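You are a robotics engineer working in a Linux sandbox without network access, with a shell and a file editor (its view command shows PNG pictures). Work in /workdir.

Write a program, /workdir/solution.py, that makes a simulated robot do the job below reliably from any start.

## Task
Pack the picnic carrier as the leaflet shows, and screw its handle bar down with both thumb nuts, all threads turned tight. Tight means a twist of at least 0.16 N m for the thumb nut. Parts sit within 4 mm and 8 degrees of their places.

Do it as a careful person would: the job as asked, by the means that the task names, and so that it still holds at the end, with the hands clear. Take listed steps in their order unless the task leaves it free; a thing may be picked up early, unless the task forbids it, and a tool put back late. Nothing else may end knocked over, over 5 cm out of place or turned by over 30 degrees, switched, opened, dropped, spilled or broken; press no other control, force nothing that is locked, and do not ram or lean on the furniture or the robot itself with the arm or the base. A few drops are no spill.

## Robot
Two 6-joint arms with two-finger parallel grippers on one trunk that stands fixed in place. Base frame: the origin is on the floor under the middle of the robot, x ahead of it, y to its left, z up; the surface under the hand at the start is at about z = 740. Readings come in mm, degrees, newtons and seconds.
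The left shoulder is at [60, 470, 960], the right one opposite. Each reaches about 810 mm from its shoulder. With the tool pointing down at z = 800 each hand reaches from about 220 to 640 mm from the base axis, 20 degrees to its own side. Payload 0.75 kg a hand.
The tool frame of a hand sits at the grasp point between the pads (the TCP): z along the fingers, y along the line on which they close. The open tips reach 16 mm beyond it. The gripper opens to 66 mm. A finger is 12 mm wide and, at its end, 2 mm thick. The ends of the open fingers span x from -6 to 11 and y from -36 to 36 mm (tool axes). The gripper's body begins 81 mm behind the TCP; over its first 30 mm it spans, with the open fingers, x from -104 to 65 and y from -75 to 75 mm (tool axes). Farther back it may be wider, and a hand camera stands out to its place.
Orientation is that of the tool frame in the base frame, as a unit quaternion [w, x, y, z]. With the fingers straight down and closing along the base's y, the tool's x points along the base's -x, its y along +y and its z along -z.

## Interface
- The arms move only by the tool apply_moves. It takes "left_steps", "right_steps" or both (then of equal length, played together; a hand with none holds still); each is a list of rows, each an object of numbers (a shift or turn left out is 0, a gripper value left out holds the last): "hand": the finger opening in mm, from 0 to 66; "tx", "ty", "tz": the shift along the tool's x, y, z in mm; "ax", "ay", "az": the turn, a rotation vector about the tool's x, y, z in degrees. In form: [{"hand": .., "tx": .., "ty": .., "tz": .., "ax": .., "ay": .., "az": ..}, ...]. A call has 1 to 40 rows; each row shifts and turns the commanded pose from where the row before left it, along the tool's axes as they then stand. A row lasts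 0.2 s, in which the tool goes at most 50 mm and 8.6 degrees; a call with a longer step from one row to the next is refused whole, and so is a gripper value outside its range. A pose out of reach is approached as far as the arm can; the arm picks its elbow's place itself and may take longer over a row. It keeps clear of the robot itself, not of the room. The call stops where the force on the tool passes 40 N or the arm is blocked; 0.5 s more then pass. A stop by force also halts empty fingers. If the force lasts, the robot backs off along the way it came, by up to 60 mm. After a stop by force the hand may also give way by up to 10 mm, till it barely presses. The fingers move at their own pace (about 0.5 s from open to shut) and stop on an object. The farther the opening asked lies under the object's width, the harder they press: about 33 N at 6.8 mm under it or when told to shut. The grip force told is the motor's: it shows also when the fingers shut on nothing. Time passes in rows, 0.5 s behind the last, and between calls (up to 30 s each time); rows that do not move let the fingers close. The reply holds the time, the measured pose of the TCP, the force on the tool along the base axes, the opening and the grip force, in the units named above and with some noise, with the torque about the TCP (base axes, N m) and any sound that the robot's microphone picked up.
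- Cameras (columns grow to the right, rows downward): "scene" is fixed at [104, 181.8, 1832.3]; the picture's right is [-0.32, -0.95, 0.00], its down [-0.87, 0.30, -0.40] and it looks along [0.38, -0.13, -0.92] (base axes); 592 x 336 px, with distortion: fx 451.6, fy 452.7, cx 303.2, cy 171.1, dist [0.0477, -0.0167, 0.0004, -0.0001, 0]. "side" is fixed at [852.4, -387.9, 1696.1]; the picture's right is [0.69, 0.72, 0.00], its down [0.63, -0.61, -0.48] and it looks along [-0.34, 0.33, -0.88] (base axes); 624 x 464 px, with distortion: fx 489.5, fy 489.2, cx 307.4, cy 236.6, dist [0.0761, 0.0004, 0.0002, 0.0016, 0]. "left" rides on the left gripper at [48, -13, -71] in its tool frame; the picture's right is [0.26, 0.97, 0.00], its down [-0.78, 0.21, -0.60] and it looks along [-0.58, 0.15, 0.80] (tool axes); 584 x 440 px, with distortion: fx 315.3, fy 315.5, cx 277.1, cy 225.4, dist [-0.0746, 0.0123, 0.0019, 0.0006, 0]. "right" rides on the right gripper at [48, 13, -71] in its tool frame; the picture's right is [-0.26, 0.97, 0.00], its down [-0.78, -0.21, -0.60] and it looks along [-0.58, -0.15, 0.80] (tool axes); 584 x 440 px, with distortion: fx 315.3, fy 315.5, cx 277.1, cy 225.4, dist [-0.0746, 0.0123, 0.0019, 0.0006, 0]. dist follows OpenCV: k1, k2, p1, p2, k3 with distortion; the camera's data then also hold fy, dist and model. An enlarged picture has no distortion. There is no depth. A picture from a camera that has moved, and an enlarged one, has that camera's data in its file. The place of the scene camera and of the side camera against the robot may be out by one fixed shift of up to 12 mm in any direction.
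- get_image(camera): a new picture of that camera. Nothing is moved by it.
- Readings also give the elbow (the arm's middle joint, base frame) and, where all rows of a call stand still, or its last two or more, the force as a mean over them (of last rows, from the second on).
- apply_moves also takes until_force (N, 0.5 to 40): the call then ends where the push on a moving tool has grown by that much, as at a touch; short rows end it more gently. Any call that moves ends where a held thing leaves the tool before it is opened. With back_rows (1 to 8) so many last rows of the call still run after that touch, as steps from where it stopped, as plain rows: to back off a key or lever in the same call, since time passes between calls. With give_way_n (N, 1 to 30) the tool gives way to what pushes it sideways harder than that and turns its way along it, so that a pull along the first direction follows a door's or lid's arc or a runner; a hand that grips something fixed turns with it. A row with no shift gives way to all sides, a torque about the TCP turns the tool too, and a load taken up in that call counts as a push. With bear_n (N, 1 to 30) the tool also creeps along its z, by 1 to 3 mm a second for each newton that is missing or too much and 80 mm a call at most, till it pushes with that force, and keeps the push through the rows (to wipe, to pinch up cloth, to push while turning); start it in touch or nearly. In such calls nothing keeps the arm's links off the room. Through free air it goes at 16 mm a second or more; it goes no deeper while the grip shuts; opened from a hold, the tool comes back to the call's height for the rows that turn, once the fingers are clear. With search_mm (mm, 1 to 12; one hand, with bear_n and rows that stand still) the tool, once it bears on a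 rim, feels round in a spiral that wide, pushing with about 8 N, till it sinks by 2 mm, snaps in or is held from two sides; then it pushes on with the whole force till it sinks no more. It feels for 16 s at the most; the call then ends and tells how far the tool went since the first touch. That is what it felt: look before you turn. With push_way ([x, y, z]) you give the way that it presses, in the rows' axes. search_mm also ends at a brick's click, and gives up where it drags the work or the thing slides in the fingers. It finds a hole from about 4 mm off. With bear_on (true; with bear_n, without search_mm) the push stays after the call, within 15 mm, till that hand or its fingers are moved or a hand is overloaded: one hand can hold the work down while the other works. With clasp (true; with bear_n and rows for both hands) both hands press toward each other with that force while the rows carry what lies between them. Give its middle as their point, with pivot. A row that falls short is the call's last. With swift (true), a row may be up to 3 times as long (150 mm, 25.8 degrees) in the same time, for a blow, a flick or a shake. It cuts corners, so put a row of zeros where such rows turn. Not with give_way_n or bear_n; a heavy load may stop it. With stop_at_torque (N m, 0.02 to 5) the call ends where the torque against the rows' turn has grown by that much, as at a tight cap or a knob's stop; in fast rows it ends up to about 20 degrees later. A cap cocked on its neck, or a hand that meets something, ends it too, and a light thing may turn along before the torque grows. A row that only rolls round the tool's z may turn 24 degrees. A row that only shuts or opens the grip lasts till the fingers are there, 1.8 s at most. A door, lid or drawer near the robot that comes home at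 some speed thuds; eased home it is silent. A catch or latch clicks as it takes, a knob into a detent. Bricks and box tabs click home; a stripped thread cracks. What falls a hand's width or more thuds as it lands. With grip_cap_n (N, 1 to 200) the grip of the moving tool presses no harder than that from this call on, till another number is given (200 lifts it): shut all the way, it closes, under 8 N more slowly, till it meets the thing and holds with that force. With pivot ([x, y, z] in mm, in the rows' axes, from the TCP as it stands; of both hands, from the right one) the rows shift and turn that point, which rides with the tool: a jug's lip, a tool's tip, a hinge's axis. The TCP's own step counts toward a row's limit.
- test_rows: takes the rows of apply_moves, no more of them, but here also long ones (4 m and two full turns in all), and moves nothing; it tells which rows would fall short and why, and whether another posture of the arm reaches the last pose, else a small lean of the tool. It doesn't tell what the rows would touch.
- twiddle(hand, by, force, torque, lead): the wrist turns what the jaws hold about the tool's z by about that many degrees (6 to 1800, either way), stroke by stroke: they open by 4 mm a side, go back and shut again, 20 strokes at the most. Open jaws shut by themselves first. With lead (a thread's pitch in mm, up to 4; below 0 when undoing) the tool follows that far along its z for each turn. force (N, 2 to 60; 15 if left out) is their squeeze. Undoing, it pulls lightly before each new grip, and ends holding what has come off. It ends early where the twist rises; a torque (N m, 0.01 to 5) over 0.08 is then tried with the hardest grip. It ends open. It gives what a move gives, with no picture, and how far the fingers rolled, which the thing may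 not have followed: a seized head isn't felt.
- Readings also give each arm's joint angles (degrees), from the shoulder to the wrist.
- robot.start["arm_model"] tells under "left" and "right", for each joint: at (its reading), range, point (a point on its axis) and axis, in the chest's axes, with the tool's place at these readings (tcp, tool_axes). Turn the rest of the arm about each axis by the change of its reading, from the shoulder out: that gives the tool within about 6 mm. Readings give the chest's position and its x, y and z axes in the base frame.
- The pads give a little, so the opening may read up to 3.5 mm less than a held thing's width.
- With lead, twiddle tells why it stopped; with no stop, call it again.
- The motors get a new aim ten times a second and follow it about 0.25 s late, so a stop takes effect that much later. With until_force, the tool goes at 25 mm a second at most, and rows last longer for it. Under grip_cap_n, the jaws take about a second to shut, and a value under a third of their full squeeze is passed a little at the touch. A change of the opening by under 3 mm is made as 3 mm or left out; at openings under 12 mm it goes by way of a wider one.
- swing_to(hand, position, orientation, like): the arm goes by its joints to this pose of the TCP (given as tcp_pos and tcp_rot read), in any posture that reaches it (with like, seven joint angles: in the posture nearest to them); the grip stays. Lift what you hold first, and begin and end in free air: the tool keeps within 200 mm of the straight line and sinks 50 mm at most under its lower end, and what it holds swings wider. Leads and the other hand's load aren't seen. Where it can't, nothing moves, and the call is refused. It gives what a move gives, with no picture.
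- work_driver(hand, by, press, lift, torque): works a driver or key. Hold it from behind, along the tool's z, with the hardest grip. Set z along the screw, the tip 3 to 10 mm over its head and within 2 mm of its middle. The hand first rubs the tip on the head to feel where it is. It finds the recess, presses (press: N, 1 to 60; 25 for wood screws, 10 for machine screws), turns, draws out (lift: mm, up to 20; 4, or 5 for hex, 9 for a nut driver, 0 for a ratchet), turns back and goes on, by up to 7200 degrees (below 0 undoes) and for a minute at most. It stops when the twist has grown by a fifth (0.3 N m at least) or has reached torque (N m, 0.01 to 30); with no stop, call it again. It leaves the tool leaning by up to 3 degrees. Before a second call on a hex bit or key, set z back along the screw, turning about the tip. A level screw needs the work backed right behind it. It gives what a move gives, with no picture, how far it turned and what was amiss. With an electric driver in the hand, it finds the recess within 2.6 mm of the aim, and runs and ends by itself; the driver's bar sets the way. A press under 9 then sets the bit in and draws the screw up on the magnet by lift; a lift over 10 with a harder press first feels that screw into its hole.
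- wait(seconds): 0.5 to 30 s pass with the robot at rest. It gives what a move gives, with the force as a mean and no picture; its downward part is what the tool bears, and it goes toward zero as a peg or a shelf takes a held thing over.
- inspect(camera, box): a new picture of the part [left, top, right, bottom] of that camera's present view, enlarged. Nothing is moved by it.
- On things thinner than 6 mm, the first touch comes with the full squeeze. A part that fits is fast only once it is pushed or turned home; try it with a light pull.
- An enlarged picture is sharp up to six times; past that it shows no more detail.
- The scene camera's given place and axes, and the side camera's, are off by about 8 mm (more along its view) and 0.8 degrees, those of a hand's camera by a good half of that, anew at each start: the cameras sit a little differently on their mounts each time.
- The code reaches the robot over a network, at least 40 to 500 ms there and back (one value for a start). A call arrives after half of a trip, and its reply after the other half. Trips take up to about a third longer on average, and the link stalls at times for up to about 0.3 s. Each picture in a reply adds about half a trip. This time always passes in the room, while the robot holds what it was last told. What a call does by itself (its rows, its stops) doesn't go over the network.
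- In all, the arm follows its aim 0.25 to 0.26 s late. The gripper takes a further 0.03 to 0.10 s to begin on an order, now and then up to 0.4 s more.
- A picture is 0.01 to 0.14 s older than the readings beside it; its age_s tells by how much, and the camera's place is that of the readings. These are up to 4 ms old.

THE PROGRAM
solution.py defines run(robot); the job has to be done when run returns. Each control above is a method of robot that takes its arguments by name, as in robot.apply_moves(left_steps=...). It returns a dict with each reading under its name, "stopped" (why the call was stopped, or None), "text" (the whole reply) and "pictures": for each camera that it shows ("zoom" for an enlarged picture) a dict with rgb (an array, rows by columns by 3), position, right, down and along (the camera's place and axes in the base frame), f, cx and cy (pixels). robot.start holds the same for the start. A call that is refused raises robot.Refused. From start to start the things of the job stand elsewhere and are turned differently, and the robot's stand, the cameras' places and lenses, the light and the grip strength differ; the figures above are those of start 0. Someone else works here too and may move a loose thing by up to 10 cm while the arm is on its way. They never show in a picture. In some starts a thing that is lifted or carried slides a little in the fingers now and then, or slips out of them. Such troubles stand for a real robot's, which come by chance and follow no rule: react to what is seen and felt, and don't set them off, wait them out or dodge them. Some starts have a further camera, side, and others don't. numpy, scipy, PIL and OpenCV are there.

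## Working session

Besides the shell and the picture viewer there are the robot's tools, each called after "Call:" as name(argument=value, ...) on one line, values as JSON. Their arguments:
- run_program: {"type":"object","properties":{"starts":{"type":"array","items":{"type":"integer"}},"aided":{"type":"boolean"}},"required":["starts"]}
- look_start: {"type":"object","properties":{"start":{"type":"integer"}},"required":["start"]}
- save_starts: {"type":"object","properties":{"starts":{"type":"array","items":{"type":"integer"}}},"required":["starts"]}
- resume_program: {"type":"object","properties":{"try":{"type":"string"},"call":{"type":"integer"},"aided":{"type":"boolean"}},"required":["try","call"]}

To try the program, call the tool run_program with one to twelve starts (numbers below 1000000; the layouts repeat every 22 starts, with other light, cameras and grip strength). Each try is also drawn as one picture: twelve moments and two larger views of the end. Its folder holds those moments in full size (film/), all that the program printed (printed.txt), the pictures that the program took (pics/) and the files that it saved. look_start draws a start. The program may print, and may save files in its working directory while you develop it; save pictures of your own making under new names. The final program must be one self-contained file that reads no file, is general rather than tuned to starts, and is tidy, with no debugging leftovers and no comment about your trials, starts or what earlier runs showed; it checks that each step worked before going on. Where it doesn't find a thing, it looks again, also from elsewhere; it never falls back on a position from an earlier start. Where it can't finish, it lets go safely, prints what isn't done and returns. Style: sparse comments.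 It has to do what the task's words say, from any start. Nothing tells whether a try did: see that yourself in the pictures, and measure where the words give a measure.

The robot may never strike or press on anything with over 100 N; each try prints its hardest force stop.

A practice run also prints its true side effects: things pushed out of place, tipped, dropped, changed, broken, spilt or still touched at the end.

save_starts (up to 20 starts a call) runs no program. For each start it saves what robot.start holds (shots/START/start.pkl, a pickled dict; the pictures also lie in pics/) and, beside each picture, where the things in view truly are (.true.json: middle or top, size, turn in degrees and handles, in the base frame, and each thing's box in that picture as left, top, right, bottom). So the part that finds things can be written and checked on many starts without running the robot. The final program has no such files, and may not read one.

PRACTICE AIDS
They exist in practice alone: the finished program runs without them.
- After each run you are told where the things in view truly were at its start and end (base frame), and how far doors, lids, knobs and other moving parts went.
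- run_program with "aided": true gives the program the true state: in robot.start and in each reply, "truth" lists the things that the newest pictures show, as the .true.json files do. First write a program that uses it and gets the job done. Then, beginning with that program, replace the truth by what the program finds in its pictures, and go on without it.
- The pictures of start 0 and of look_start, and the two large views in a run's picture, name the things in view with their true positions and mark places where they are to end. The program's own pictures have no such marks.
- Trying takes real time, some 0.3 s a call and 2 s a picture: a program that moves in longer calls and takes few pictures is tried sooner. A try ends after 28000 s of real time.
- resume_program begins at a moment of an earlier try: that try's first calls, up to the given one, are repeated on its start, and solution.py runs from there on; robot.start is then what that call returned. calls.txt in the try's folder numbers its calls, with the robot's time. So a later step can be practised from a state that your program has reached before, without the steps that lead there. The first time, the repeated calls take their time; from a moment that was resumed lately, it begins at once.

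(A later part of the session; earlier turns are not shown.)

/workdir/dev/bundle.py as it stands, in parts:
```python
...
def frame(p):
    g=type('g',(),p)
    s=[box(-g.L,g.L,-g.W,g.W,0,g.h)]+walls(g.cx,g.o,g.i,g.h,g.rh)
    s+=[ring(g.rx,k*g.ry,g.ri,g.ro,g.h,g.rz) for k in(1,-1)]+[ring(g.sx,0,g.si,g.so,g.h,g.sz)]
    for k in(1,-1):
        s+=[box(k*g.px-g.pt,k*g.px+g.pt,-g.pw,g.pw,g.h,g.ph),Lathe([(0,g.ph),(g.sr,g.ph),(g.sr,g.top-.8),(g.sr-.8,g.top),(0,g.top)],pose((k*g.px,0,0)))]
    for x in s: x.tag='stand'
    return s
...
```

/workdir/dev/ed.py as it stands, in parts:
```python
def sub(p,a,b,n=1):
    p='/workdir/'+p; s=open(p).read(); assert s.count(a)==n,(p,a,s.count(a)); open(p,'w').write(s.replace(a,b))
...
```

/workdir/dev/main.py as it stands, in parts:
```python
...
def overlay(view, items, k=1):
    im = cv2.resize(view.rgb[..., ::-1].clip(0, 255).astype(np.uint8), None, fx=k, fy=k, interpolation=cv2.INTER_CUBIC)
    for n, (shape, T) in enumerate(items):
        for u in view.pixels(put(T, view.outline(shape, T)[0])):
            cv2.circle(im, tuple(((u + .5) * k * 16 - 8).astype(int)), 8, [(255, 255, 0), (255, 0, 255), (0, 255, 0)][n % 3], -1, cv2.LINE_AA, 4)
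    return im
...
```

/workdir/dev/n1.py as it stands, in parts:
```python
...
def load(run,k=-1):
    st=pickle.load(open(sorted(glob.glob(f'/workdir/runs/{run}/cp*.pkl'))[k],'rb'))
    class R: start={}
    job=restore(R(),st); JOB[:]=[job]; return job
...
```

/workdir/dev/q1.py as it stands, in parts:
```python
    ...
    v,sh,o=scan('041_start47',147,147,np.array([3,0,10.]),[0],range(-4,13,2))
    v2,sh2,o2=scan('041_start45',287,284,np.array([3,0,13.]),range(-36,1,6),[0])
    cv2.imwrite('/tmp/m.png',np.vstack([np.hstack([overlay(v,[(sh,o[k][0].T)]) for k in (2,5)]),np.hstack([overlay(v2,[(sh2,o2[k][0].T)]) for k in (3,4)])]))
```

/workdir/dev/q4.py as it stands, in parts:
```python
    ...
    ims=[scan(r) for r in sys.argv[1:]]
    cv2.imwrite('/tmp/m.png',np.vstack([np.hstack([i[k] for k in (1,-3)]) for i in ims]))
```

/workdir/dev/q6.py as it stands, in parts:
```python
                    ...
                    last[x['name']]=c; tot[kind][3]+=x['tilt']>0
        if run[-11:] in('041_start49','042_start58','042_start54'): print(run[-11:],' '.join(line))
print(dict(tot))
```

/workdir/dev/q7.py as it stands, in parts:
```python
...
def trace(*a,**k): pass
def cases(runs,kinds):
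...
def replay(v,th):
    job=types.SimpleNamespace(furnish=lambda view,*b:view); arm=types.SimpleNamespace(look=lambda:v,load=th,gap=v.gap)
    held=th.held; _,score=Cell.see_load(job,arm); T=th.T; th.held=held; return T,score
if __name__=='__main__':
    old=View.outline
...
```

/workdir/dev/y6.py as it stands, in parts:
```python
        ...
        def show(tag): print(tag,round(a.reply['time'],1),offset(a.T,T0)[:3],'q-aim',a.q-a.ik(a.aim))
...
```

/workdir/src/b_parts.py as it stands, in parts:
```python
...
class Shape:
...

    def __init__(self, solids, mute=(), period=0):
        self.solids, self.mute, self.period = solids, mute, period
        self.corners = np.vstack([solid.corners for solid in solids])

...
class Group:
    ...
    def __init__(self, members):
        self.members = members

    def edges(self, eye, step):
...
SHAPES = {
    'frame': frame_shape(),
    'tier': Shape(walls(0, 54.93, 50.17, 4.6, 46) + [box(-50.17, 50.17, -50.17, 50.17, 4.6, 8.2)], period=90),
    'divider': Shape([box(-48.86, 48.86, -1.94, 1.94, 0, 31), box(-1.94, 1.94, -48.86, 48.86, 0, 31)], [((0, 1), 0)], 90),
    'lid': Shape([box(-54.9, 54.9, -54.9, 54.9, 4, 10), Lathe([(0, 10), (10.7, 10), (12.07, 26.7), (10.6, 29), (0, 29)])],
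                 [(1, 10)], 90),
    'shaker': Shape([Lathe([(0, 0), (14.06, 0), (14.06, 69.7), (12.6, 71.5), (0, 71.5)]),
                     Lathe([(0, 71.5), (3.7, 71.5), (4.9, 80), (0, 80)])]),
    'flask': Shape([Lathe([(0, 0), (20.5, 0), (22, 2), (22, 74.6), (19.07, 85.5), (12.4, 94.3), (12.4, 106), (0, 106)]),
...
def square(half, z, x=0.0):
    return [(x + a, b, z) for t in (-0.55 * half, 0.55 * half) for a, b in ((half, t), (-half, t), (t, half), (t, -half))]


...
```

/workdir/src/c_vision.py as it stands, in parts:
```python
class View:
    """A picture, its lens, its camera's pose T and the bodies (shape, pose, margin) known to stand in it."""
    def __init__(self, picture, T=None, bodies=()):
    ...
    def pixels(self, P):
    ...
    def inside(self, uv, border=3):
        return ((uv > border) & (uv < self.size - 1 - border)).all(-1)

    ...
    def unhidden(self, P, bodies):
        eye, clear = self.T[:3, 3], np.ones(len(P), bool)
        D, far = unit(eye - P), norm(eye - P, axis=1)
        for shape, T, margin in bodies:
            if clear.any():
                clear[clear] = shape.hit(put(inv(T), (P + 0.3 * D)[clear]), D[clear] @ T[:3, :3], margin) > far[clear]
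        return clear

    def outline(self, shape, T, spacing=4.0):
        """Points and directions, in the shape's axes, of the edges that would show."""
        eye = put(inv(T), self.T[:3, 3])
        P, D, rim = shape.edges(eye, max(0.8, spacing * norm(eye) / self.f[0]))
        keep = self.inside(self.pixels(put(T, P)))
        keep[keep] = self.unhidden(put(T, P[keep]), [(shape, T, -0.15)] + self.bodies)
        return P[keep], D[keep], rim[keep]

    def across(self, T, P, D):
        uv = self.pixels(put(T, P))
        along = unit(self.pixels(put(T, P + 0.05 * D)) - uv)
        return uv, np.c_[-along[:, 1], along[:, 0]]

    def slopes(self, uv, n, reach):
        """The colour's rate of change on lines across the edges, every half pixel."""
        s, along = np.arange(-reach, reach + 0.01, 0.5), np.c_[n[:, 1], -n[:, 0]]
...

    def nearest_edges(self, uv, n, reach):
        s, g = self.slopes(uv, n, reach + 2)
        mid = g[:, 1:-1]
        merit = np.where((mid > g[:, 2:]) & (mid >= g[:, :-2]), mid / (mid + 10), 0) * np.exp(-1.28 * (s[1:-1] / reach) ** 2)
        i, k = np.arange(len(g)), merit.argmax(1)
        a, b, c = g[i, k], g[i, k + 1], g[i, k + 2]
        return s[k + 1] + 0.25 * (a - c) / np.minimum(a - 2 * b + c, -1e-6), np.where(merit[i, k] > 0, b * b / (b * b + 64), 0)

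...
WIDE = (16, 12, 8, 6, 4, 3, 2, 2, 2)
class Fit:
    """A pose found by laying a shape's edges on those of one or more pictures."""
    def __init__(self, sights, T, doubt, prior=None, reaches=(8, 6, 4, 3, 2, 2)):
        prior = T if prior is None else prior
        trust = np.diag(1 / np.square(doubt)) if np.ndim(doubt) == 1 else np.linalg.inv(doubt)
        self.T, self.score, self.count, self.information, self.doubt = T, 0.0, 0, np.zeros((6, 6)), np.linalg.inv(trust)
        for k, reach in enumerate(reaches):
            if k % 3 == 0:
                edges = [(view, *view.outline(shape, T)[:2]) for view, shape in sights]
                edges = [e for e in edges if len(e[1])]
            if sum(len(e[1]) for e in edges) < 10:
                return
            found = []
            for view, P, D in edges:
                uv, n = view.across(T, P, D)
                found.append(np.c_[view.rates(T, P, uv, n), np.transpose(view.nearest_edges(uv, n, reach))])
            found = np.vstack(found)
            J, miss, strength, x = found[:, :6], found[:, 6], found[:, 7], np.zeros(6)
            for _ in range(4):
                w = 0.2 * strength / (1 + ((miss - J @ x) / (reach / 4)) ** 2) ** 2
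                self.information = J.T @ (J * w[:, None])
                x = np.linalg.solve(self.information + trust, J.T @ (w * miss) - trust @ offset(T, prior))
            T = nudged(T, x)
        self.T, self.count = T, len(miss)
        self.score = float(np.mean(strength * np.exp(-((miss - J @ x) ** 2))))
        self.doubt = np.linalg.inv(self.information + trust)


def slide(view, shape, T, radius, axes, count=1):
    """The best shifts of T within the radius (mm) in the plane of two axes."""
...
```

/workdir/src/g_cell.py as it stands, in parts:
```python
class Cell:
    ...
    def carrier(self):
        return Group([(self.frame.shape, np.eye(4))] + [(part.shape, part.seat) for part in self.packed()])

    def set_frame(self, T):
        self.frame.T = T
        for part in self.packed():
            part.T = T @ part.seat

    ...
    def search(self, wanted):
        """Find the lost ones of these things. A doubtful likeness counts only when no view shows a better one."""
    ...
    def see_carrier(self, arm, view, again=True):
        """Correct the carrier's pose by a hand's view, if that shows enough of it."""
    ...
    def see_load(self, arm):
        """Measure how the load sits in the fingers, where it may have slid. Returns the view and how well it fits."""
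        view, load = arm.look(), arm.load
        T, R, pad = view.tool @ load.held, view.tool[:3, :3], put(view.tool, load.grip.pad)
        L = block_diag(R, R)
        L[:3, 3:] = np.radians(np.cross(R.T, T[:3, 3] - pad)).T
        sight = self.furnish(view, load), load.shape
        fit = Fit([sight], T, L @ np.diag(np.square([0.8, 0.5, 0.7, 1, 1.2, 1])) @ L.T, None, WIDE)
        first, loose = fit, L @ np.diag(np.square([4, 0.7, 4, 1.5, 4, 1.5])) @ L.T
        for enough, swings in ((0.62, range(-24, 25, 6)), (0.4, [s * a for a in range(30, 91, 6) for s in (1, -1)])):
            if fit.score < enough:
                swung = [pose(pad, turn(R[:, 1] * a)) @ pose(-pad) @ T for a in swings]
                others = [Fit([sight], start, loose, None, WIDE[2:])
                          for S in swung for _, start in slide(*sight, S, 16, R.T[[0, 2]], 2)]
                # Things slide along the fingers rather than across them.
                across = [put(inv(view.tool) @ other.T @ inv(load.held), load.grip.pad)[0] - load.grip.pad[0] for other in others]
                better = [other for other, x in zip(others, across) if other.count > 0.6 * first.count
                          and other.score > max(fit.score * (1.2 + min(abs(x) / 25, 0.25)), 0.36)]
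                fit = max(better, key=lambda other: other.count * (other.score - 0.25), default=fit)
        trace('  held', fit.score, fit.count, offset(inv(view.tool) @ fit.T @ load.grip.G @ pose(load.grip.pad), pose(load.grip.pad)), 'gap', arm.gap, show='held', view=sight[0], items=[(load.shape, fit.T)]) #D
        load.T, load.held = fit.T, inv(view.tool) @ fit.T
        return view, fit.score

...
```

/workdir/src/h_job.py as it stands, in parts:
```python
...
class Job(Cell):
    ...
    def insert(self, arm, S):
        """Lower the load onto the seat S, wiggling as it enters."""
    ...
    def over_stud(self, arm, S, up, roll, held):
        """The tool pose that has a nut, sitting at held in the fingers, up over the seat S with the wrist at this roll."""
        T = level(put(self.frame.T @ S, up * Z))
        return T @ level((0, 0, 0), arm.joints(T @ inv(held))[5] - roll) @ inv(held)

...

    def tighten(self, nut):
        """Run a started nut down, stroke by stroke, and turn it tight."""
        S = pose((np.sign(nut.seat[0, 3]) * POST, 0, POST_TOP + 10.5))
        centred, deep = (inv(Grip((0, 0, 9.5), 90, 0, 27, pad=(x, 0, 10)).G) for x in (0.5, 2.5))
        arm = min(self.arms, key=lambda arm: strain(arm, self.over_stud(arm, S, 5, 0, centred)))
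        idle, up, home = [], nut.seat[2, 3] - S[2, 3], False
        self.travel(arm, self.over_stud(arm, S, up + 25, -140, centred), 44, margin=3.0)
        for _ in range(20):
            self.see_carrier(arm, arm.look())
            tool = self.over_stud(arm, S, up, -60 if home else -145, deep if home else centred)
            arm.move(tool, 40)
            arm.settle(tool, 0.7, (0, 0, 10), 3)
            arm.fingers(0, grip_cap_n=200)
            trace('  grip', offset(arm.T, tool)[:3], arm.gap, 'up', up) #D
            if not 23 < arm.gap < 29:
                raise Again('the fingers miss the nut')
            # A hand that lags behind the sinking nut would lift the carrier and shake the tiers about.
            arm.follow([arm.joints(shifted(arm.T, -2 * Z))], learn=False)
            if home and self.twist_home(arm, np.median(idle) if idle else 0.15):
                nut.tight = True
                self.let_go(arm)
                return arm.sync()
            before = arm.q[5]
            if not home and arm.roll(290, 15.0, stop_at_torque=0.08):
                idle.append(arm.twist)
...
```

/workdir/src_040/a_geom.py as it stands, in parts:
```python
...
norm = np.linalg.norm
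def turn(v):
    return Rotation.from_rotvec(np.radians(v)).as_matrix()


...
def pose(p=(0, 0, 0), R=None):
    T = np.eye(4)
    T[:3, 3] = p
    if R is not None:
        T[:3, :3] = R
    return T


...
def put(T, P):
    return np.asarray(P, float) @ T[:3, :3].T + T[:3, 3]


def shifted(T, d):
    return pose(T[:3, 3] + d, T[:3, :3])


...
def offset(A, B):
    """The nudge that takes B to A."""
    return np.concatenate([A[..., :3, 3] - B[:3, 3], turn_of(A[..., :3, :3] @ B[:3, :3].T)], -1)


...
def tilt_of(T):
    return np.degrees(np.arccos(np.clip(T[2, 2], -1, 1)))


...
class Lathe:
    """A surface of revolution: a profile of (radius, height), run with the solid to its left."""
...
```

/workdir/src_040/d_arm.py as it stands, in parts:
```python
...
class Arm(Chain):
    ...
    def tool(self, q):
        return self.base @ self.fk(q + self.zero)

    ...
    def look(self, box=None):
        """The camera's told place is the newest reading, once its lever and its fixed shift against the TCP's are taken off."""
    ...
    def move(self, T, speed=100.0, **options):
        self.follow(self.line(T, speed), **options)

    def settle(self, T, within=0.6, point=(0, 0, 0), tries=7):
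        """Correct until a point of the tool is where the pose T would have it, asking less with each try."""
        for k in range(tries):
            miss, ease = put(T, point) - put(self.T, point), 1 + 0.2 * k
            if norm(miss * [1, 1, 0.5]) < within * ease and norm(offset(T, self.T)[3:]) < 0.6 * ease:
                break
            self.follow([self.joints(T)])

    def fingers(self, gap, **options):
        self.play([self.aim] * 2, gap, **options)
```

```bash
cd /workdir && python3 - <<'E'
import re,ast
for l in open('/tmp/b.txt'):
    m=re.search(r'(\[\[.*\]\])',l)
    if m and 'true' in l:
        a,b=ast.literal_eval(m[1])
        if abs(a[1]-b[1])>0.7 or max(a[2],b[2])>2.5: print(l.strip())
E
tail -3 /tmp/b.txt
cat > dev/q8.py <<'E'
exec(open('/workdir/dev/q7.py').read().split("if __name__")[0])
want=[('041_start45',287),('041_start45',291),('042_start58',402),('042_start58',444),('042_start58',463),('041_start44',77)]
old=View.outline
def thin(self,shape,T,spacing=4.0):
    P,D,rim=old(self,shape,T,spacing)
    k=np.unique(self.pixels(put(T,P))//(0.6*spacing),axis=0,return_index=True)[1]
    return P[k],D[k],rim[k]
View.outline=thin; ims={}
for run,k,v,th,T,tr in cases(sorted({w[0] for w in want}),['shaker','nut']):
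    if (run,k) in want:
        U,sc=replay(v,th); ims[run,k]=overlay(v,[(th.shape,U),(th.shape,v.tool@th.held)])[:330,60:520]; print(run,k,sc,tr['tilt'])
ims=[ims[w] for w in want]; cv2.imwrite('/tmp/m.png',np.vstack([np.hstack(ims[:3]),np.hstack(ims[3:])]))
E
timeout 300 python3 dev/q8.py; sed -n '/^===== [0-9]* shaker/,/^===== [0-9]* flask/p' runs/042_start58/trace.txt | grep -v "register\|carrier\|EXAM" | uniq | cut -c1-140 | head -50
```

```text
041_start44 77 nut true tilt 0 [[0.54, 6.53, 0.75], [0.53, 6.12, 5.5]]
041_start45 74 nut true tilt 0 [[0.38, 2.27, 0.15], [0.49, 0.27, 1.2]]
041_start45 140 green tier true tilt 1 [[0.58, 1.66, 2.99], [0.55, 1.17, 0.0]]
041_start45 143 green tier true tilt 4 [[0.62, 1.54, 3.37], [0.57, 1.54, 3.36]]
041_start45 152 green tier true tilt 4 [[0.59, 1.34, 3.7], [0.53, 1.34, 3.7]]
041_start47 144 green tier true tilt 5 [[0.6, 8.1, 0.6], [0.53, 4.88, 0.34]]
041_start47 189 green tier true tilt 3 [[0.46, 8.75, 2.57], [0.47, 8.84, 2.76]]
041_start47 194 green tier true tilt 3 [[0.58, 8.49, 2.61], [0.59, 8.51, 2.57]]
041_start47 531 bar true tilt 5 [[0.41, 22.39, 3.98], [0.4, 22.39, 3.99]]
041_start47 541 bar true tilt 3 [[0.39, 12.7, 3.66], [0.3, 24.25, 1.75]]
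041_start47 555 bar true tilt 5 [[0.54, 7.35, 4.68], [0.54, 7.34, 4.69]]
041_start47 562 bar true tilt 4 [[0.47, 6.73, 3.12], [0.46, 6.73, 3.13]]
041_start47 565 bar true tilt 5 [[0.54, 6.17, 4.6], [0.53, 6.17, 4.6]]
041_start47 572 bar true tilt 5 [[0.5, 6.03, 4.23], [0.48, 6.03, 4.25]]
042_start46 677 nut true tilt 0 [[0.47, 8.73, 0.33], [0.44, 8.74, 0.39]]
042_start46 679 nut true tilt 0 [[0.45, 8.22, 0.4], [0.42, 8.23, 0.4]]
042_start46 683 nut true tilt 0 [[0.5, 8.89, 0.1], [0.49, 8.88, 0.12]]
041_start44 77 0.5307906040279586 0
041_start45 287 0.23730420726223445 12
041_start45 291 0.27076363249231805 38
042_start58 402 0.2785416054500178 3
042_start58 444 0.4162651613850991 86
042_start58 463 0.06240146349846302 21
===== 388 shaker real 662
388 fetch shaker 5.63 0 [ 421.69 -129.93]
391 spot shaker 0.28 0.55 [-1.68 -0.25  0.05 -0.   -0.   -0.  ] 1.00
394   near shaker 0.35 0.48 1.00 178 [-0.17 -0.04  0.37 -0.08  0.02 -0.  ]
400 took shaker right tilt 14.00 gap 8.40 [-0.38  0.34  1.14  0.1   0.02 -0.02] q [11. 45. 75.  0. 46. -5.]
402   held 0.51 118 [ -1.42  -0.46   4.23   0.64 -32.18  -0.55] gap 8.40
402   askew 32.18 60.88 0.17601897006270856
402 AGAIN the shaker has slid too far in the fingers
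406   held 0.66 112 [ -1.61  -0.42   4.17   0.58 -32.68  -0.54] gap 8.40
408   down [ 1.01  2.27 -2.8   0.07 -0.05  0.36]
413 spot shaker 0.09 0.19 [0.45 5.26 0.   0.   0.   0.03] 1.00
413 AGAIN the shaker is not as it was
425 search shaker 0.48 [ 314.24 -292.12  754.06] 90.00
425   leads [(0.48, [314.0, -292.0, 754.0], 90), (0.43, [319.0, -287.0, 769.0], 110)]
434   study shaker 0.27 [ 315.32 -291.34  755.11] 90.20
434 searched
434 put right shaker 90.00 8.40 1 70.00
436 spot shaker 0.44 0.64 [-0.12 -0.71  0.06  0.   -0.    0.07] 1.00
438   near shaker 0.38 0.60 1.01 181 [-0.36  0.17  0.59  0.06 -0.09 -0.01]
442 took shaker right tilt 70.00 gap 26.60 [-0.56 -0.14 -0.27 -0.   -0.35  0.01] q [35. 47. 89. -1. 64.  2.]
444   held 0.41 154 [-0.46 -0.14 -0.29 -0.17 -0.41  0.45] gap 26.20
446   down [ 2.55  0.26  2.22  0.5  -0.65 -0.26]
451 spot shaker 0.41 0.51 [ 2.66 -0.17  0.05 -0.    0.   -0.67] 1.00
451 put right shaker 90.00 2.73 0 42.00
454 spot shaker 0.20 0.39 [ 0.26  2.53 -0.02 -0.    0.   -0.12] 1.00
457   near shaker 0.21 0.42 1.00 176 [-0.07 -0.53  0.03 -0.02  0.    0.06]
461 took shaker right tilt 42.00 gap 26.60 [ 0.7  -0.69  0.49 -0.05 -0.2   0.04] q [   1.   75.   44.   51.   71. -111.]
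463   held 0.39 216 [ 0.36  0.14 -0.71  0.08  7.77 -0.01] gap 26.20
465   down [ 1.79  1.45  3.44  0.49 -0.54 -0.03]
470 spot shaker 0.45 0.54 [ -0.58  16.46   0.    -0.    -0.   -90.39] 1.00
===== 481 shaker real 794
481 fetch shaker 5.63 0 [ 421.21 -130.19]
484 spot shaker 0.27 0.53 [ 0.43  0.4   0.02 -0.   -0.   -0.  ] 1.00
488   near shaker 0.24 0.49 1.00 178 [-0.22 -0.2   0.28 -0.07 -0.01 -0.  ]
494 took shaker right tilt 14.00 gap 8.40 [ 1.09 -0.27  0.75  0.16  0.15 -0.25] q [ 21.  60.  48.   1.  59. -10.]
496   held 0.51 148 [ 1.35  0.13  0.79 -0.46 -0.32  0.13] gap 8.40
499   held 0.65 148 [ 1.59  0.07  0.64 -0.55 -0.35  0.15] gap 8.40
500   aligned [-0.05  0.58 18.04  0.12  0.08 -0.05]
501   wiggled 9.30 [-0.3  -0.09  8.83  0.02  0.11 -0.24]
503   held 0.68 125 [ 1.74  0.02  0.47 -0.5   0.27  0.13] gap 8.40
503   bottom [-0.66 -0.6   5.99 -0.19  0.44  0.04]
504   centred [ 0.49 -0.55  5.9  -0.2   0.15  0.1 ]
508 RESULT shaker 0.43 0.65 [-0.01 -0.41  1.51 -0.01  0.05 -0.04]
===== 508 flask real 818
```

View /tmp/m.png

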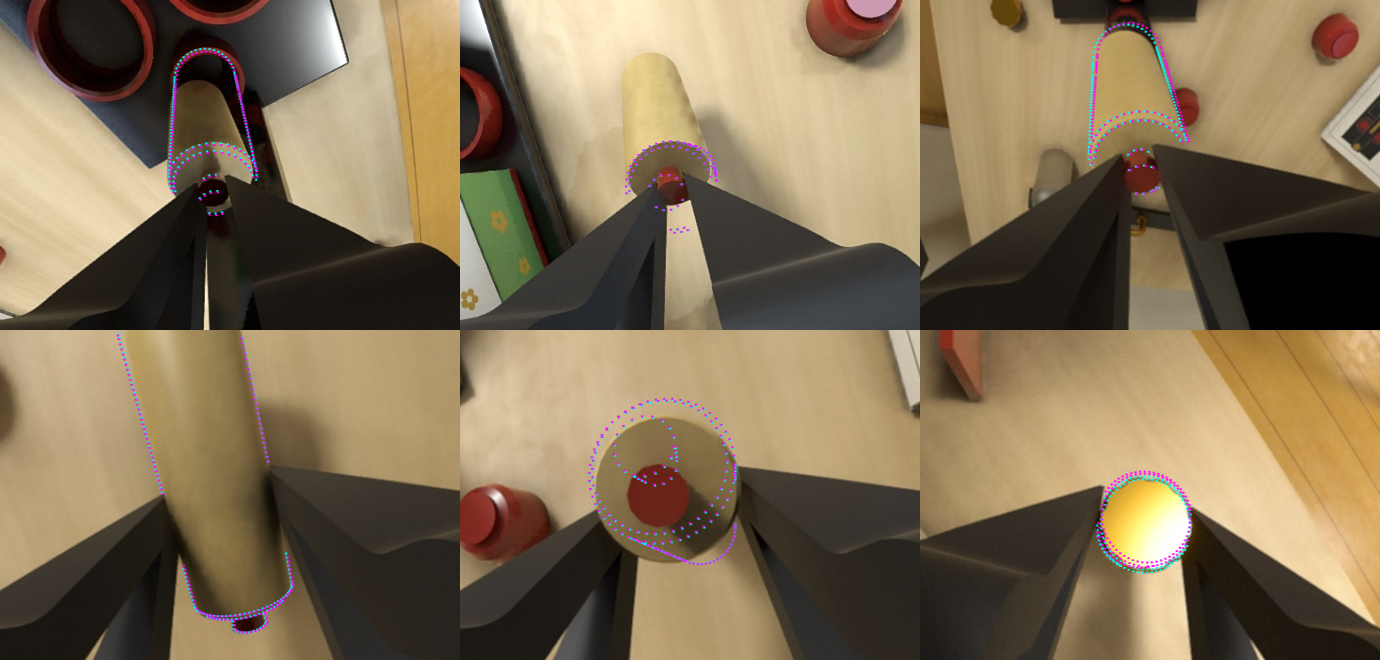

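```bash
cd /workdir && python3 - <<'E'
import sys; sys.path.insert(0,'dev')
from ed import *
p='src/c_vision.py'
sub(p,'''        keep = self.inside(self.pixels(put(T, P)))
        keep[keep] = self.unhidden(put(T, P[keep]), [(shape, T, -0.15)] + self.bodies)
        return P[keep], D[keep], rim[keep]
''','''        uv = self.pixels(put(T, P))
        keep = np.flatnonzero(self.inside(uv))
        keep = keep[self.unhidden(put(T, P[keep]), [(shape, T, -0.15)] + self.bodies)]
        keep = keep[np.unique(uv[keep] // (0.6 * spacing) @ [1, 1e4], return_index=True)[1]]
        return P[keep], D[keep], rim[keep]
''')
sub(p,'''"""Points and directions, in the shape's axes, of the edges that would show."""''','''"""Points and directions, in the shape's axes, of the edges that would show, spread evenly over the picture."""''')
sub(p,'def nearest_edges(self, uv, n, reach):','def nearest_edges(self, uv, n, reach, contrast):')
sub(p,'b * b / (b * b + 64), 0)','b * b / (b * b + contrast ** 2), 0)')
sub(p,'view.nearest_edges(uv, n, reach))','view.nearest_edges(uv, n, reach, contrast))')
sub(p,'''        prior = T if prior is None else prior
''','''        prior, contrast = T if prior is None else prior, sights[0][1].contrast
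''')
p='src/b_parts.py'
sub(p,'''    def __init__(self, solids, mute=(), period=0):
        self.solids, self.mute, self.period = solids, mute, period
''','''    def __init__(self, solids, mute=(), period=0, contrast=8):
        self.solids, self.mute, self.period, self.contrast = solids, mute, period, contrast
''')
sub(p,'''        self.members = members
''','''        self.members, self.contrast = members, members[0][0].contrast
''')
E
grep -n "nearest_edges" src/*.py
cat > dev/q9.py <<'E'
exec(open('/workdir/dev/q7.py').read().split("if __name__")[0])
E=[]; last=None
for run,k,v,th,T,tr in cases(sys.argv[1:],['shaker']):
    if not tr: continue
    res=[]
    for c in (8,5,3.5):
        SHAPES['shaker'].contrast=c; U,sc=replay(v,th); res.append((sc,abs(tilt_of(U)-tr['tilt'])))
    E.append(res)
    if max(r[1] for r in res)>2.5 or res[0][0]<0.4: print(run,k,'true tilt',tr['tilt'],np.array(res).round(2).tolist(),flush=True)
print(len(E),np.mean(E,0),np.median(E,0))
E
(timeout 550 python3 dev/q9.py 037 038 039 040 > /tmp/a.txt 2>&1 & timeout 550 python3 dev/q9.py 041 042 > /tmp/b.txt 2>&1; wait); cat /tmp/a.txt; echo; cat /tmp/b.txt
```

```text
src/c_vision.py:67:    def nearest_edges(self, uv, n, reach, contrast):
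src/c_vision.py:107:                found.append(np.c_[view.rates(T, P, uv, n), np.transpose(view.nearest_edges(uv, n, reach, contrast))])
039_start28 139 true tilt 1 [[0.39, 0.67], [0.52, 0.36], [0.59, 0.28]]
039_start28 424 true tilt 1 [[0.4, 0.39], [0.45, 0.39], [0.48, 0.39]]
040_start34 258 true tilt 0 [[0.37, 0.9], [0.45, 0.86], [0.5, 0.81]]
69 [[0.6  0.41]
 [0.65 0.41]
 [0.68 0.43]] [[0.61 0.43]
 [0.68 0.39]
 [0.72 0.41]]

041_start38 289 true tilt 1 [[0.31, 0.35], [0.39, 0.34], [0.44, 0.35]]
041_start38 320 true tilt 1 [[0.38, 0.09], [0.49, 0.07], [0.57, 0.06]]
041_start45 287 true tilt 12 [[0.24, 11.23], [0.39, 10.86], [0.33, 11.04]]
041_start45 291 true tilt 38 [[0.27, 37.73], [0.32, 37.7], [0.34, 37.68]]
041_start45 366 true tilt 180 [[0.68, 179.5], [0.72, 179.5], [0.74, 179.5]]
042_start52 170 true tilt 0 [[0.35, 0.45], [0.42, 0.5], [0.47, 0.57]]
042_start54 448 true tilt 3 [[0.26, 2.62], [0.39, 1.56], [0.47, 1.29]]
042_start54 487 true tilt 1 [[0.35, 0.13], [0.44, 0.16], [0.5, 0.17]]
042_start54 578 true tilt 1 [[0.4, 0.26], [0.5, 0.25], [0.56, 0.24]]
042_start58 402 true tilt 3 [[0.28, 1.59], [0.41, 1.33], [0.46, 1.33]]
042_start58 444 true tilt 86 [[0.42, 3.67], [0.58, 2.85], [0.62, 2.87]]
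042_start58 463 true tilt 21 [[0.06, 20.35], [0.38, 13.15], [0.39, 13.15]]
90 [[0.57 3.22]
 [0.64 3.11]
 [0.67 3.1 ]] [[0.61 0.35]
 [0.67 0.34]
 [0.7  0.34]]
```

```bash
cd /workdir && cat > dev/q10.py <<'E'
exec(open('/workdir/dev/q7.py').read().split("if __name__")[0])
want=[('041_start45',287),('041_start45',291),('042_start58',463)]
SHAPES['shaker'].contrast=5; ims=[]
for run,k,v,th,T,tr in cases(sorted({w[0] for w in want}),['shaker']):
    if (run,k) in want:
        T=v.tool@th.held; R=v.tool[:3,:3]; pad=put(v.tool,th.grip.pad); L=block_diag(R,R); L[:3,3:]=np.radians(np.cross(R.T,T[:3,3]-pad)).T; sight=(v,th.shape)
        for side,reach in ((1.5,WIDE[2:]),(4,WIDE[2:]),(4,WIDE)):
            loose=L@np.diag(np.square([4,.7,4,side,4,side]))@L.T; out=[]
            for a in range(-48,49,6):
                S=pose(pad,turn(R[:,1]*a))@pose(-pad)@T
                for j,st in enumerate([S]+[s for _,s in slide(*sight,S,16,R.T[[0,2]],2)]):
                    f=Fit([sight],st,loose,None,reach); out.append((f.count*(f.score-.25),a,j,f))
            out.sort(key=lambda o:-o[0])
            print(run,k,tr['tilt'],side,len(reach),[(a,j,round(f.score,2),f.count,round(tilt_of(f.T))) for _,a,j,f in out[:5]])
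        ims.append(overlay(v,[(th.shape,out[0][3].T)])[:330,60:520])
cv2.imwrite('/tmp/m.png',np.hstack(ims))
E
timeout 300 python3 dev/q10.py
```

```text
041_start45 287 12 1.5 7 [(0, 2, 0.39, 143, 1), (-6, 2, 0.39, 138, 3), (6, 0, 0.38, 146, 5), (6, 1, 0.37, 146, 5), (6, 2, 0.36, 150, 5)]
041_start45 287 12 4 7 [(0, 2, 0.38, 143, 1), (6, 0, 0.38, 147, 5), (6, 1, 0.38, 147, 5), (-6, 2, 0.38, 139, 4), (6, 2, 0.37, 148, 5)]
041_start45 287 12 4 9 [(-12, 2, 0.74, 127, 12), (-12, 1, 0.74, 127, 12), (-18, 1, 0.65, 126, 13), (-12, 0, 0.64, 130, 11), (-18, 0, 0.44, 115, 18)]
041_start45 291 38 1.5 7 [(6, 1, 0.36, 83, 5), (0, 1, 0.34, 70, 1), (6, 2, 0.32, 85, 5), (0, 0, 0.33, 72, 1), (-6, 1, 0.33, 61, 6)]
041_start45 291 38 4 7 [(42, 0, 0.34, 142, 41), (42, 2, 0.34, 133, 43), (18, 1, 0.36, 111, 19), (12, 2, 0.36, 103, 13), (18, 2, 0.35, 111, 18)]
041_start45 291 38 4 9 [(48, 2, 0.67, 139, 37), (42, 1, 0.57, 138, 39), (36, 2, 0.44, 133, 40), (36, 0, 0.42, 140, 39), (42, 2, 0.41, 126, 43)]
042_start58 463 21 1.5 7 [(6, 1, 0.38, 143, 8), (18, 0, 0.39, 119, 18), (18, 1, 0.39, 118, 20), (24, 1, 0.35, 118, 24), (12, 0, 0.34, 120, 12)]
042_start58 463 21 4 7 [(18, 0, 0.39, 119, 18), (18, 1, 0.38, 118, 20), (6, 1, 0.37, 135, 8), (24, 1, 0.35, 118, 24), (12, 0, 0.34, 120, 12)]
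042_start58 463 21 4 9 [(24, 1, 0.42, 118, 21), (6, 0, 0.37, 139, 8), (6, 1, 0.37, 137, 8), (18, 0, 0.39, 119, 18), (18, 1, 0.39, 118, 20)]
```

View /tmp/m.png

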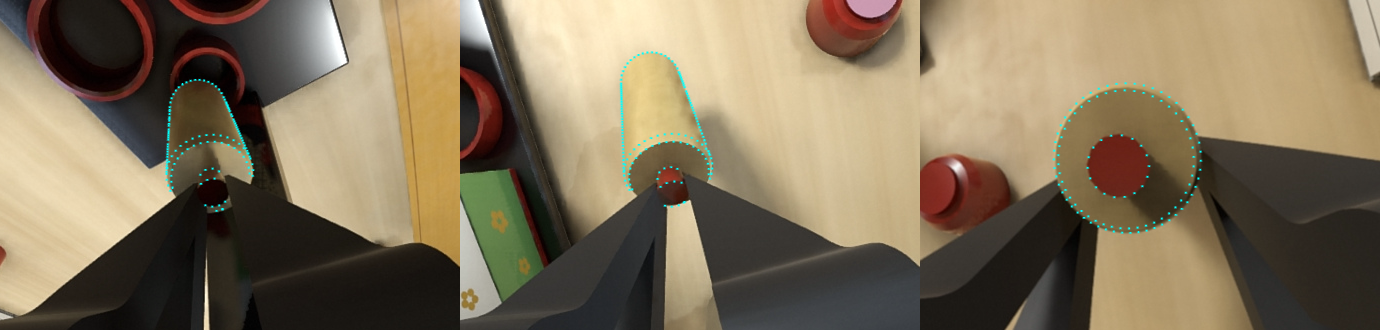

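```bash
cd /workdir && python3 - <<'E'
import sys; sys.path.insert(0,'dev')
from ed import *
p='src/b_parts.py'
sub(p,'''Lathe([(0, 71.5), (3.7, 71.5), (4.9, 80), (0, 80)])]),''','''Lathe([(0, 71.5), (3.7, 71.5), (4.9, 80), (0, 80)])], contrast=5),''')
p='src/g_cell.py'
sub(p,'''        first, loose = fit, L @ np.diag(np.square([4, 0.7, 4, 1.5, 4, 1.5])) @ L.T
''','''        lean = 4 if load.kind == 'shaker' else 1.5
        first, loose = fit, L @ np.diag(np.square([4, 0.7, 4, lean, 4, lean])) @ L.T
''')
sub(p,'''                others = [Fit([sight], start, loose, None, WIDE[2:])
                          for S in swung for _, start in slide(*sight, S, 16, R.T[[0, 2]], 2)]
''','''                others = [Fit([sight], start, loose, None, WIDE) for S in swung for _, start in slide(*sight, S, 16, R.T[[0, 2]], 2)]
''')
p='src/h_job.py'
sub(p,'''            self.see_carrier(arm, arm.look())
            tool = self.over_stud(arm, S, up, -60 if home else -145, deep if home else centred)
            arm.move(tool, 40)
            arm.settle(tool, 0.7, (0, 0, 10), 3)
            arm.fingers(0, grip_cap_n=200)
''','''            self.see_nut(arm, nut)
            tool = self.over_stud(arm, S, up, -60 if home else -145, deep if home else centred)
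            arm.move(tool, 40)
            arm.settle(tool, 0.6, (0, 0, 10))
            trace('  before', offset(arm.T @ pose((0, 0, 10)), tool @ pose((0, 0, 10)))[:3]) #D
            # Fingers that snap shut would jolt the tiers about.
            arm.fingers(0, grip_cap_n=6)
            trace('  soft', arm.gap) #D
            arm.fingers(0, grip_cap_n=200)
''')
sub(p,'''    def tighten(self, nut):''','''    def see_nut(self, arm, nut):
        """Correct the carrier's pose so that it is exact at this nut."""
        view = arm.look()
        self.see_carrier(arm, view)
        fit = Fit([(view, nut.shape)], nut.T, np.array([2, 2, 0.7, 0.3, 0.3, 0.1]), None, WIDE)
        trace('  nut', fit.score, offset(fit.T, nut.T)[:3]) #D
        if fit.score > 0.25:
            self.set_frame(shifted(self.frame.T, offset(fit.T, nut.T)[:3] * [1, 1, 0]))

    def tighten(self, nut):''')
sub(p,'''            # A hand that lags behind the sinking nut would lift the carrier and shake the tiers about.''','''            # A hand that lags behind the sinking nut would lift the carrier.''')
E
cat > dev/q9.py <<'E'
exec(open('/workdir/dev/q7.py').read().split("if __name__")[0])
E=[]
for run,k,v,th,T,tr in cases(sys.argv[2:],sys.argv[1].split(',')):
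    if not tr: continue
    U,sc=replay(v,th); d=offset(U,T); e=[abs(tilt_of(W)-tr['tilt']) for W in (T,U)]; E.append(e)
    if e[1]>3 or sc<0.33 or norm(d[:3])>2: print(run,k,th.name,'true tilt',tr['tilt'],'score',round(sc,2),'tilt err old/new',np.round(e,1),'moved',d[:3].round(1),'centre err',[round(norm(put(W,Z*th.height/2)-tr['centre']),1) for W in (T,U)],flush=True)
print(len(E),np.mean(E,0),np.median(E,0))
E
(timeout 570 python3 dev/q9.py shaker,tier,lid,divider,flask,cup,nut,bar 041 > /tmp/a.txt 2>&1 & timeout 570 python3 dev/q9.py shaker,tier,lid,divider,flask,cup,nut,bar 042 > /tmp/b.txt 2>&1; wait); cat /tmp/a.txt; echo; cat /tmp/b.txt
```

```text
041_start44 77 nut true tilt 0 score 0.53 tilt err old/new [0.6 5.5] moved [-1.1 -1.  -0.9] centre err [np.float64(6.5), np.float64(6.1)]
041_start45 140 green tier true tilt 1 score 0.55 tilt err old/new [3. 0.] moved [-0.7  0.1  2.4] centre err [np.float64(1.6), np.float64(1.2)]
041_start45 143 green tier true tilt 4 score 0.57 tilt err old/new [3.4 3.4] moved [ 0. -0. -0.] centre err [np.float64(1.5), np.float64(1.5)]
041_start45 152 green tier true tilt 4 score 0.53 tilt err old/new [3.7 3.7] moved [-0. -0.  0.] centre err [np.float64(1.3), np.float64(1.3)]
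041_start45 287 shaker true tilt 12 score 0.74 tilt err old/new [25.6  0.3] moved [  0.  -29.2 -20. ] centre err [np.float64(16.6), np.float64(1.0)]
041_start45 291 shaker true tilt 38 score 0.67 tilt err old/new [37.4  1.2] moved [-5.1 45.4  9.5] centre err [np.float64(22.2), np.float64(2.2)]
041_start45 366 shaker true tilt 180 score 0.72 tilt err old/new [179.5 179.5] moved [-0.  0. -0.] centre err [np.float64(9.5), np.float64(9.5)]
041_start46 689 lid true tilt 3 score 0.55 tilt err old/new [0.3 0.9] moved [ 1.5 -1.3  0.2] centre err [np.float64(7.3), np.float64(7.6)]
041_start47 144 green tier true tilt 5 score 0.53 tilt err old/new [0.6 0.3] moved [ 4.8 -1.1 -2.4] centre err [np.float64(8.1), np.float64(4.9)]
041_start47 529 bar true tilt 4 score 0.39 tilt err old/new [ 1.9 13.9] moved [-0.3 -1.5  4. ] centre err [np.float64(21.9), np.float64(18.6)]
041_start47 531 bar true tilt 5 score 0.4 tilt err old/new [4. 4.] moved [-0.  0.  0.] centre err [np.float64(22.4), np.float64(22.4)]
041_start47 541 bar true tilt 3 score 0.3 tilt err old/new [2.7 1.7] moved [  2.5   1.3 -15.5] centre err [np.float64(10.1), np.float64(24.2)]
041_start47 544 bar true tilt 3 score 0.53 tilt err old/new [2.  1.4] moved [-1.6 -1.5  1.4] centre err [np.float64(9.7), np.float64(7.3)]
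041_start47 555 bar true tilt 5 score 0.54 tilt err old/new [4.7 4.7] moved [ 0. -0. -0.] centre err [np.float64(7.3), np.float64(7.3)]
041_start47 562 bar true tilt 4 score 0.46 tilt err old/new [3.1 3.1] moved [-0. -0.  0.] centre err [np.float64(6.7), np.float64(6.7)]
041_start47 565 bar true tilt 5 score 0.53 tilt err old/new [4.6 4.6] moved [ 0.  0. -0.] centre err [np.float64(6.2), np.float64(6.2)]
041_start47 572 bar true tilt 5 score 0.48 tilt err old/new [4.2 4.2] moved [-0. -0. -0.] centre err [np.float64(6.0), np.float64(6.0)]
668 [0.82 0.75] [0.34 0.34]

042_start54 448 shaker true tilt 3 score 0.56 tilt err old/new [47.9  0.2] moved [-26.2  52.7 -15.6] centre err [np.float64(27.7), np.float64(5.4)]
042_start54 487 shaker true tilt 1 score 0.44 tilt err old/new [37.2  0.2] moved [-23.5  45.5 -12.7] centre err [np.float64(26.1), np.float64(5.4)]
042_start58 402 shaker true tilt 3 score 0.48 tilt err old/new [29.1  0.5] moved [-22.2  35.   -5. ] centre err [np.float64(24.8), np.float64(6.4)]
042_start58 406 shaker true tilt 31 score 0.63 tilt err old/new [30.5  0.9] moved [-33.4 -21.1  13.9] centre err [np.float64(22.6), np.float64(2.9)]
042_start58 444 shaker true tilt 86 score 0.6 tilt err old/new [3.7 2.2] moved [ 0.3 -1.1 -3.3] centre err [np.float64(5.9), np.float64(6.3)]
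042_start58 463 shaker true tilt 21 score 0.42 tilt err old/new [12.7  0.4] moved [-0.8 15.5  2.3] centre err [np.float64(10.1), np.float64(4.4)]
042_start59 193 divider true tilt 1 score 0.26 tilt err old/new [0.6 0.6] moved [0. 0. 0.] centre err [np.float64(3.7), np.float64(3.7)]
042_start59 247 pink tier true tilt 0 score 0.56 tilt err old/new [0.2 0.3] moved [ 0.  -0.2  2.7] centre err [np.float64(3.9), np.float64(4.7)]
495 [0.7  0.38] [0.33 0.33]
```

```bash
cd /workdir && cat > dev/q10.py <<'E'
exec(open('/workdir/dev/q7.py').read().split("if __name__")[0])
want=[('042_start59',247),('042_start59',193),('041_start47',529)]
ims=[]
def trace(*a,**k): print(*a)
for run,k,v,th,T,tr in cases(sorted({w[0] for w in want}),['tier','divider','bar']):
    if (run,k) in want:
        U,sc=replay(v,th); print(run,k,Fit([(v,th.shape)],v.tool@th.held,np.array([.8,.8,.8,1,1,1]),None,WIDE).score)
        ims.append(overlay(v,[(th.shape,U),(th.shape,T)]))
cv2.imwrite('/tmp/m.png',np.hstack(ims))
E
timeout 300 python3 dev/q10.py; grep -A3 "^24[0-9]   held" runs/042_start59/trace.txt | cut -c1-120
```

```text
  held 0.39364550527655956 242 [ 3.59 -0.59 16.45  0.99 16.93 -2.48] gap 10.0
041_start47 529 0.20374573780479932
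  held 0.2640072824959031 24 [ 0.   -0.01 -0.01 -0.04  0.01 -0.04] gap 2.8
042_start59 193 0.2646673133879339
  held 0.5647211624545985 256 [-0.29 -0.47  0.31  0.18 -0.47 -0.07] gap 4.2
042_start59 247 0.5556168884370668
247   held 0.67 287 [ 0.17 -0.05  3.11  0.63 -0.62 -0.05] gap 4.20
247   carrier 0.71 588 [-0.02 -0.31  0.31  0.03  0.05  0.04]
250   held 0.72 288 [ 0.17 -0.01  3.18  0.65 -0.63 -0.04] gap 4.20
250   carrier 0.64 532 [ 0.03  0.58  0.33 -0.04  0.03 -0.01]
```

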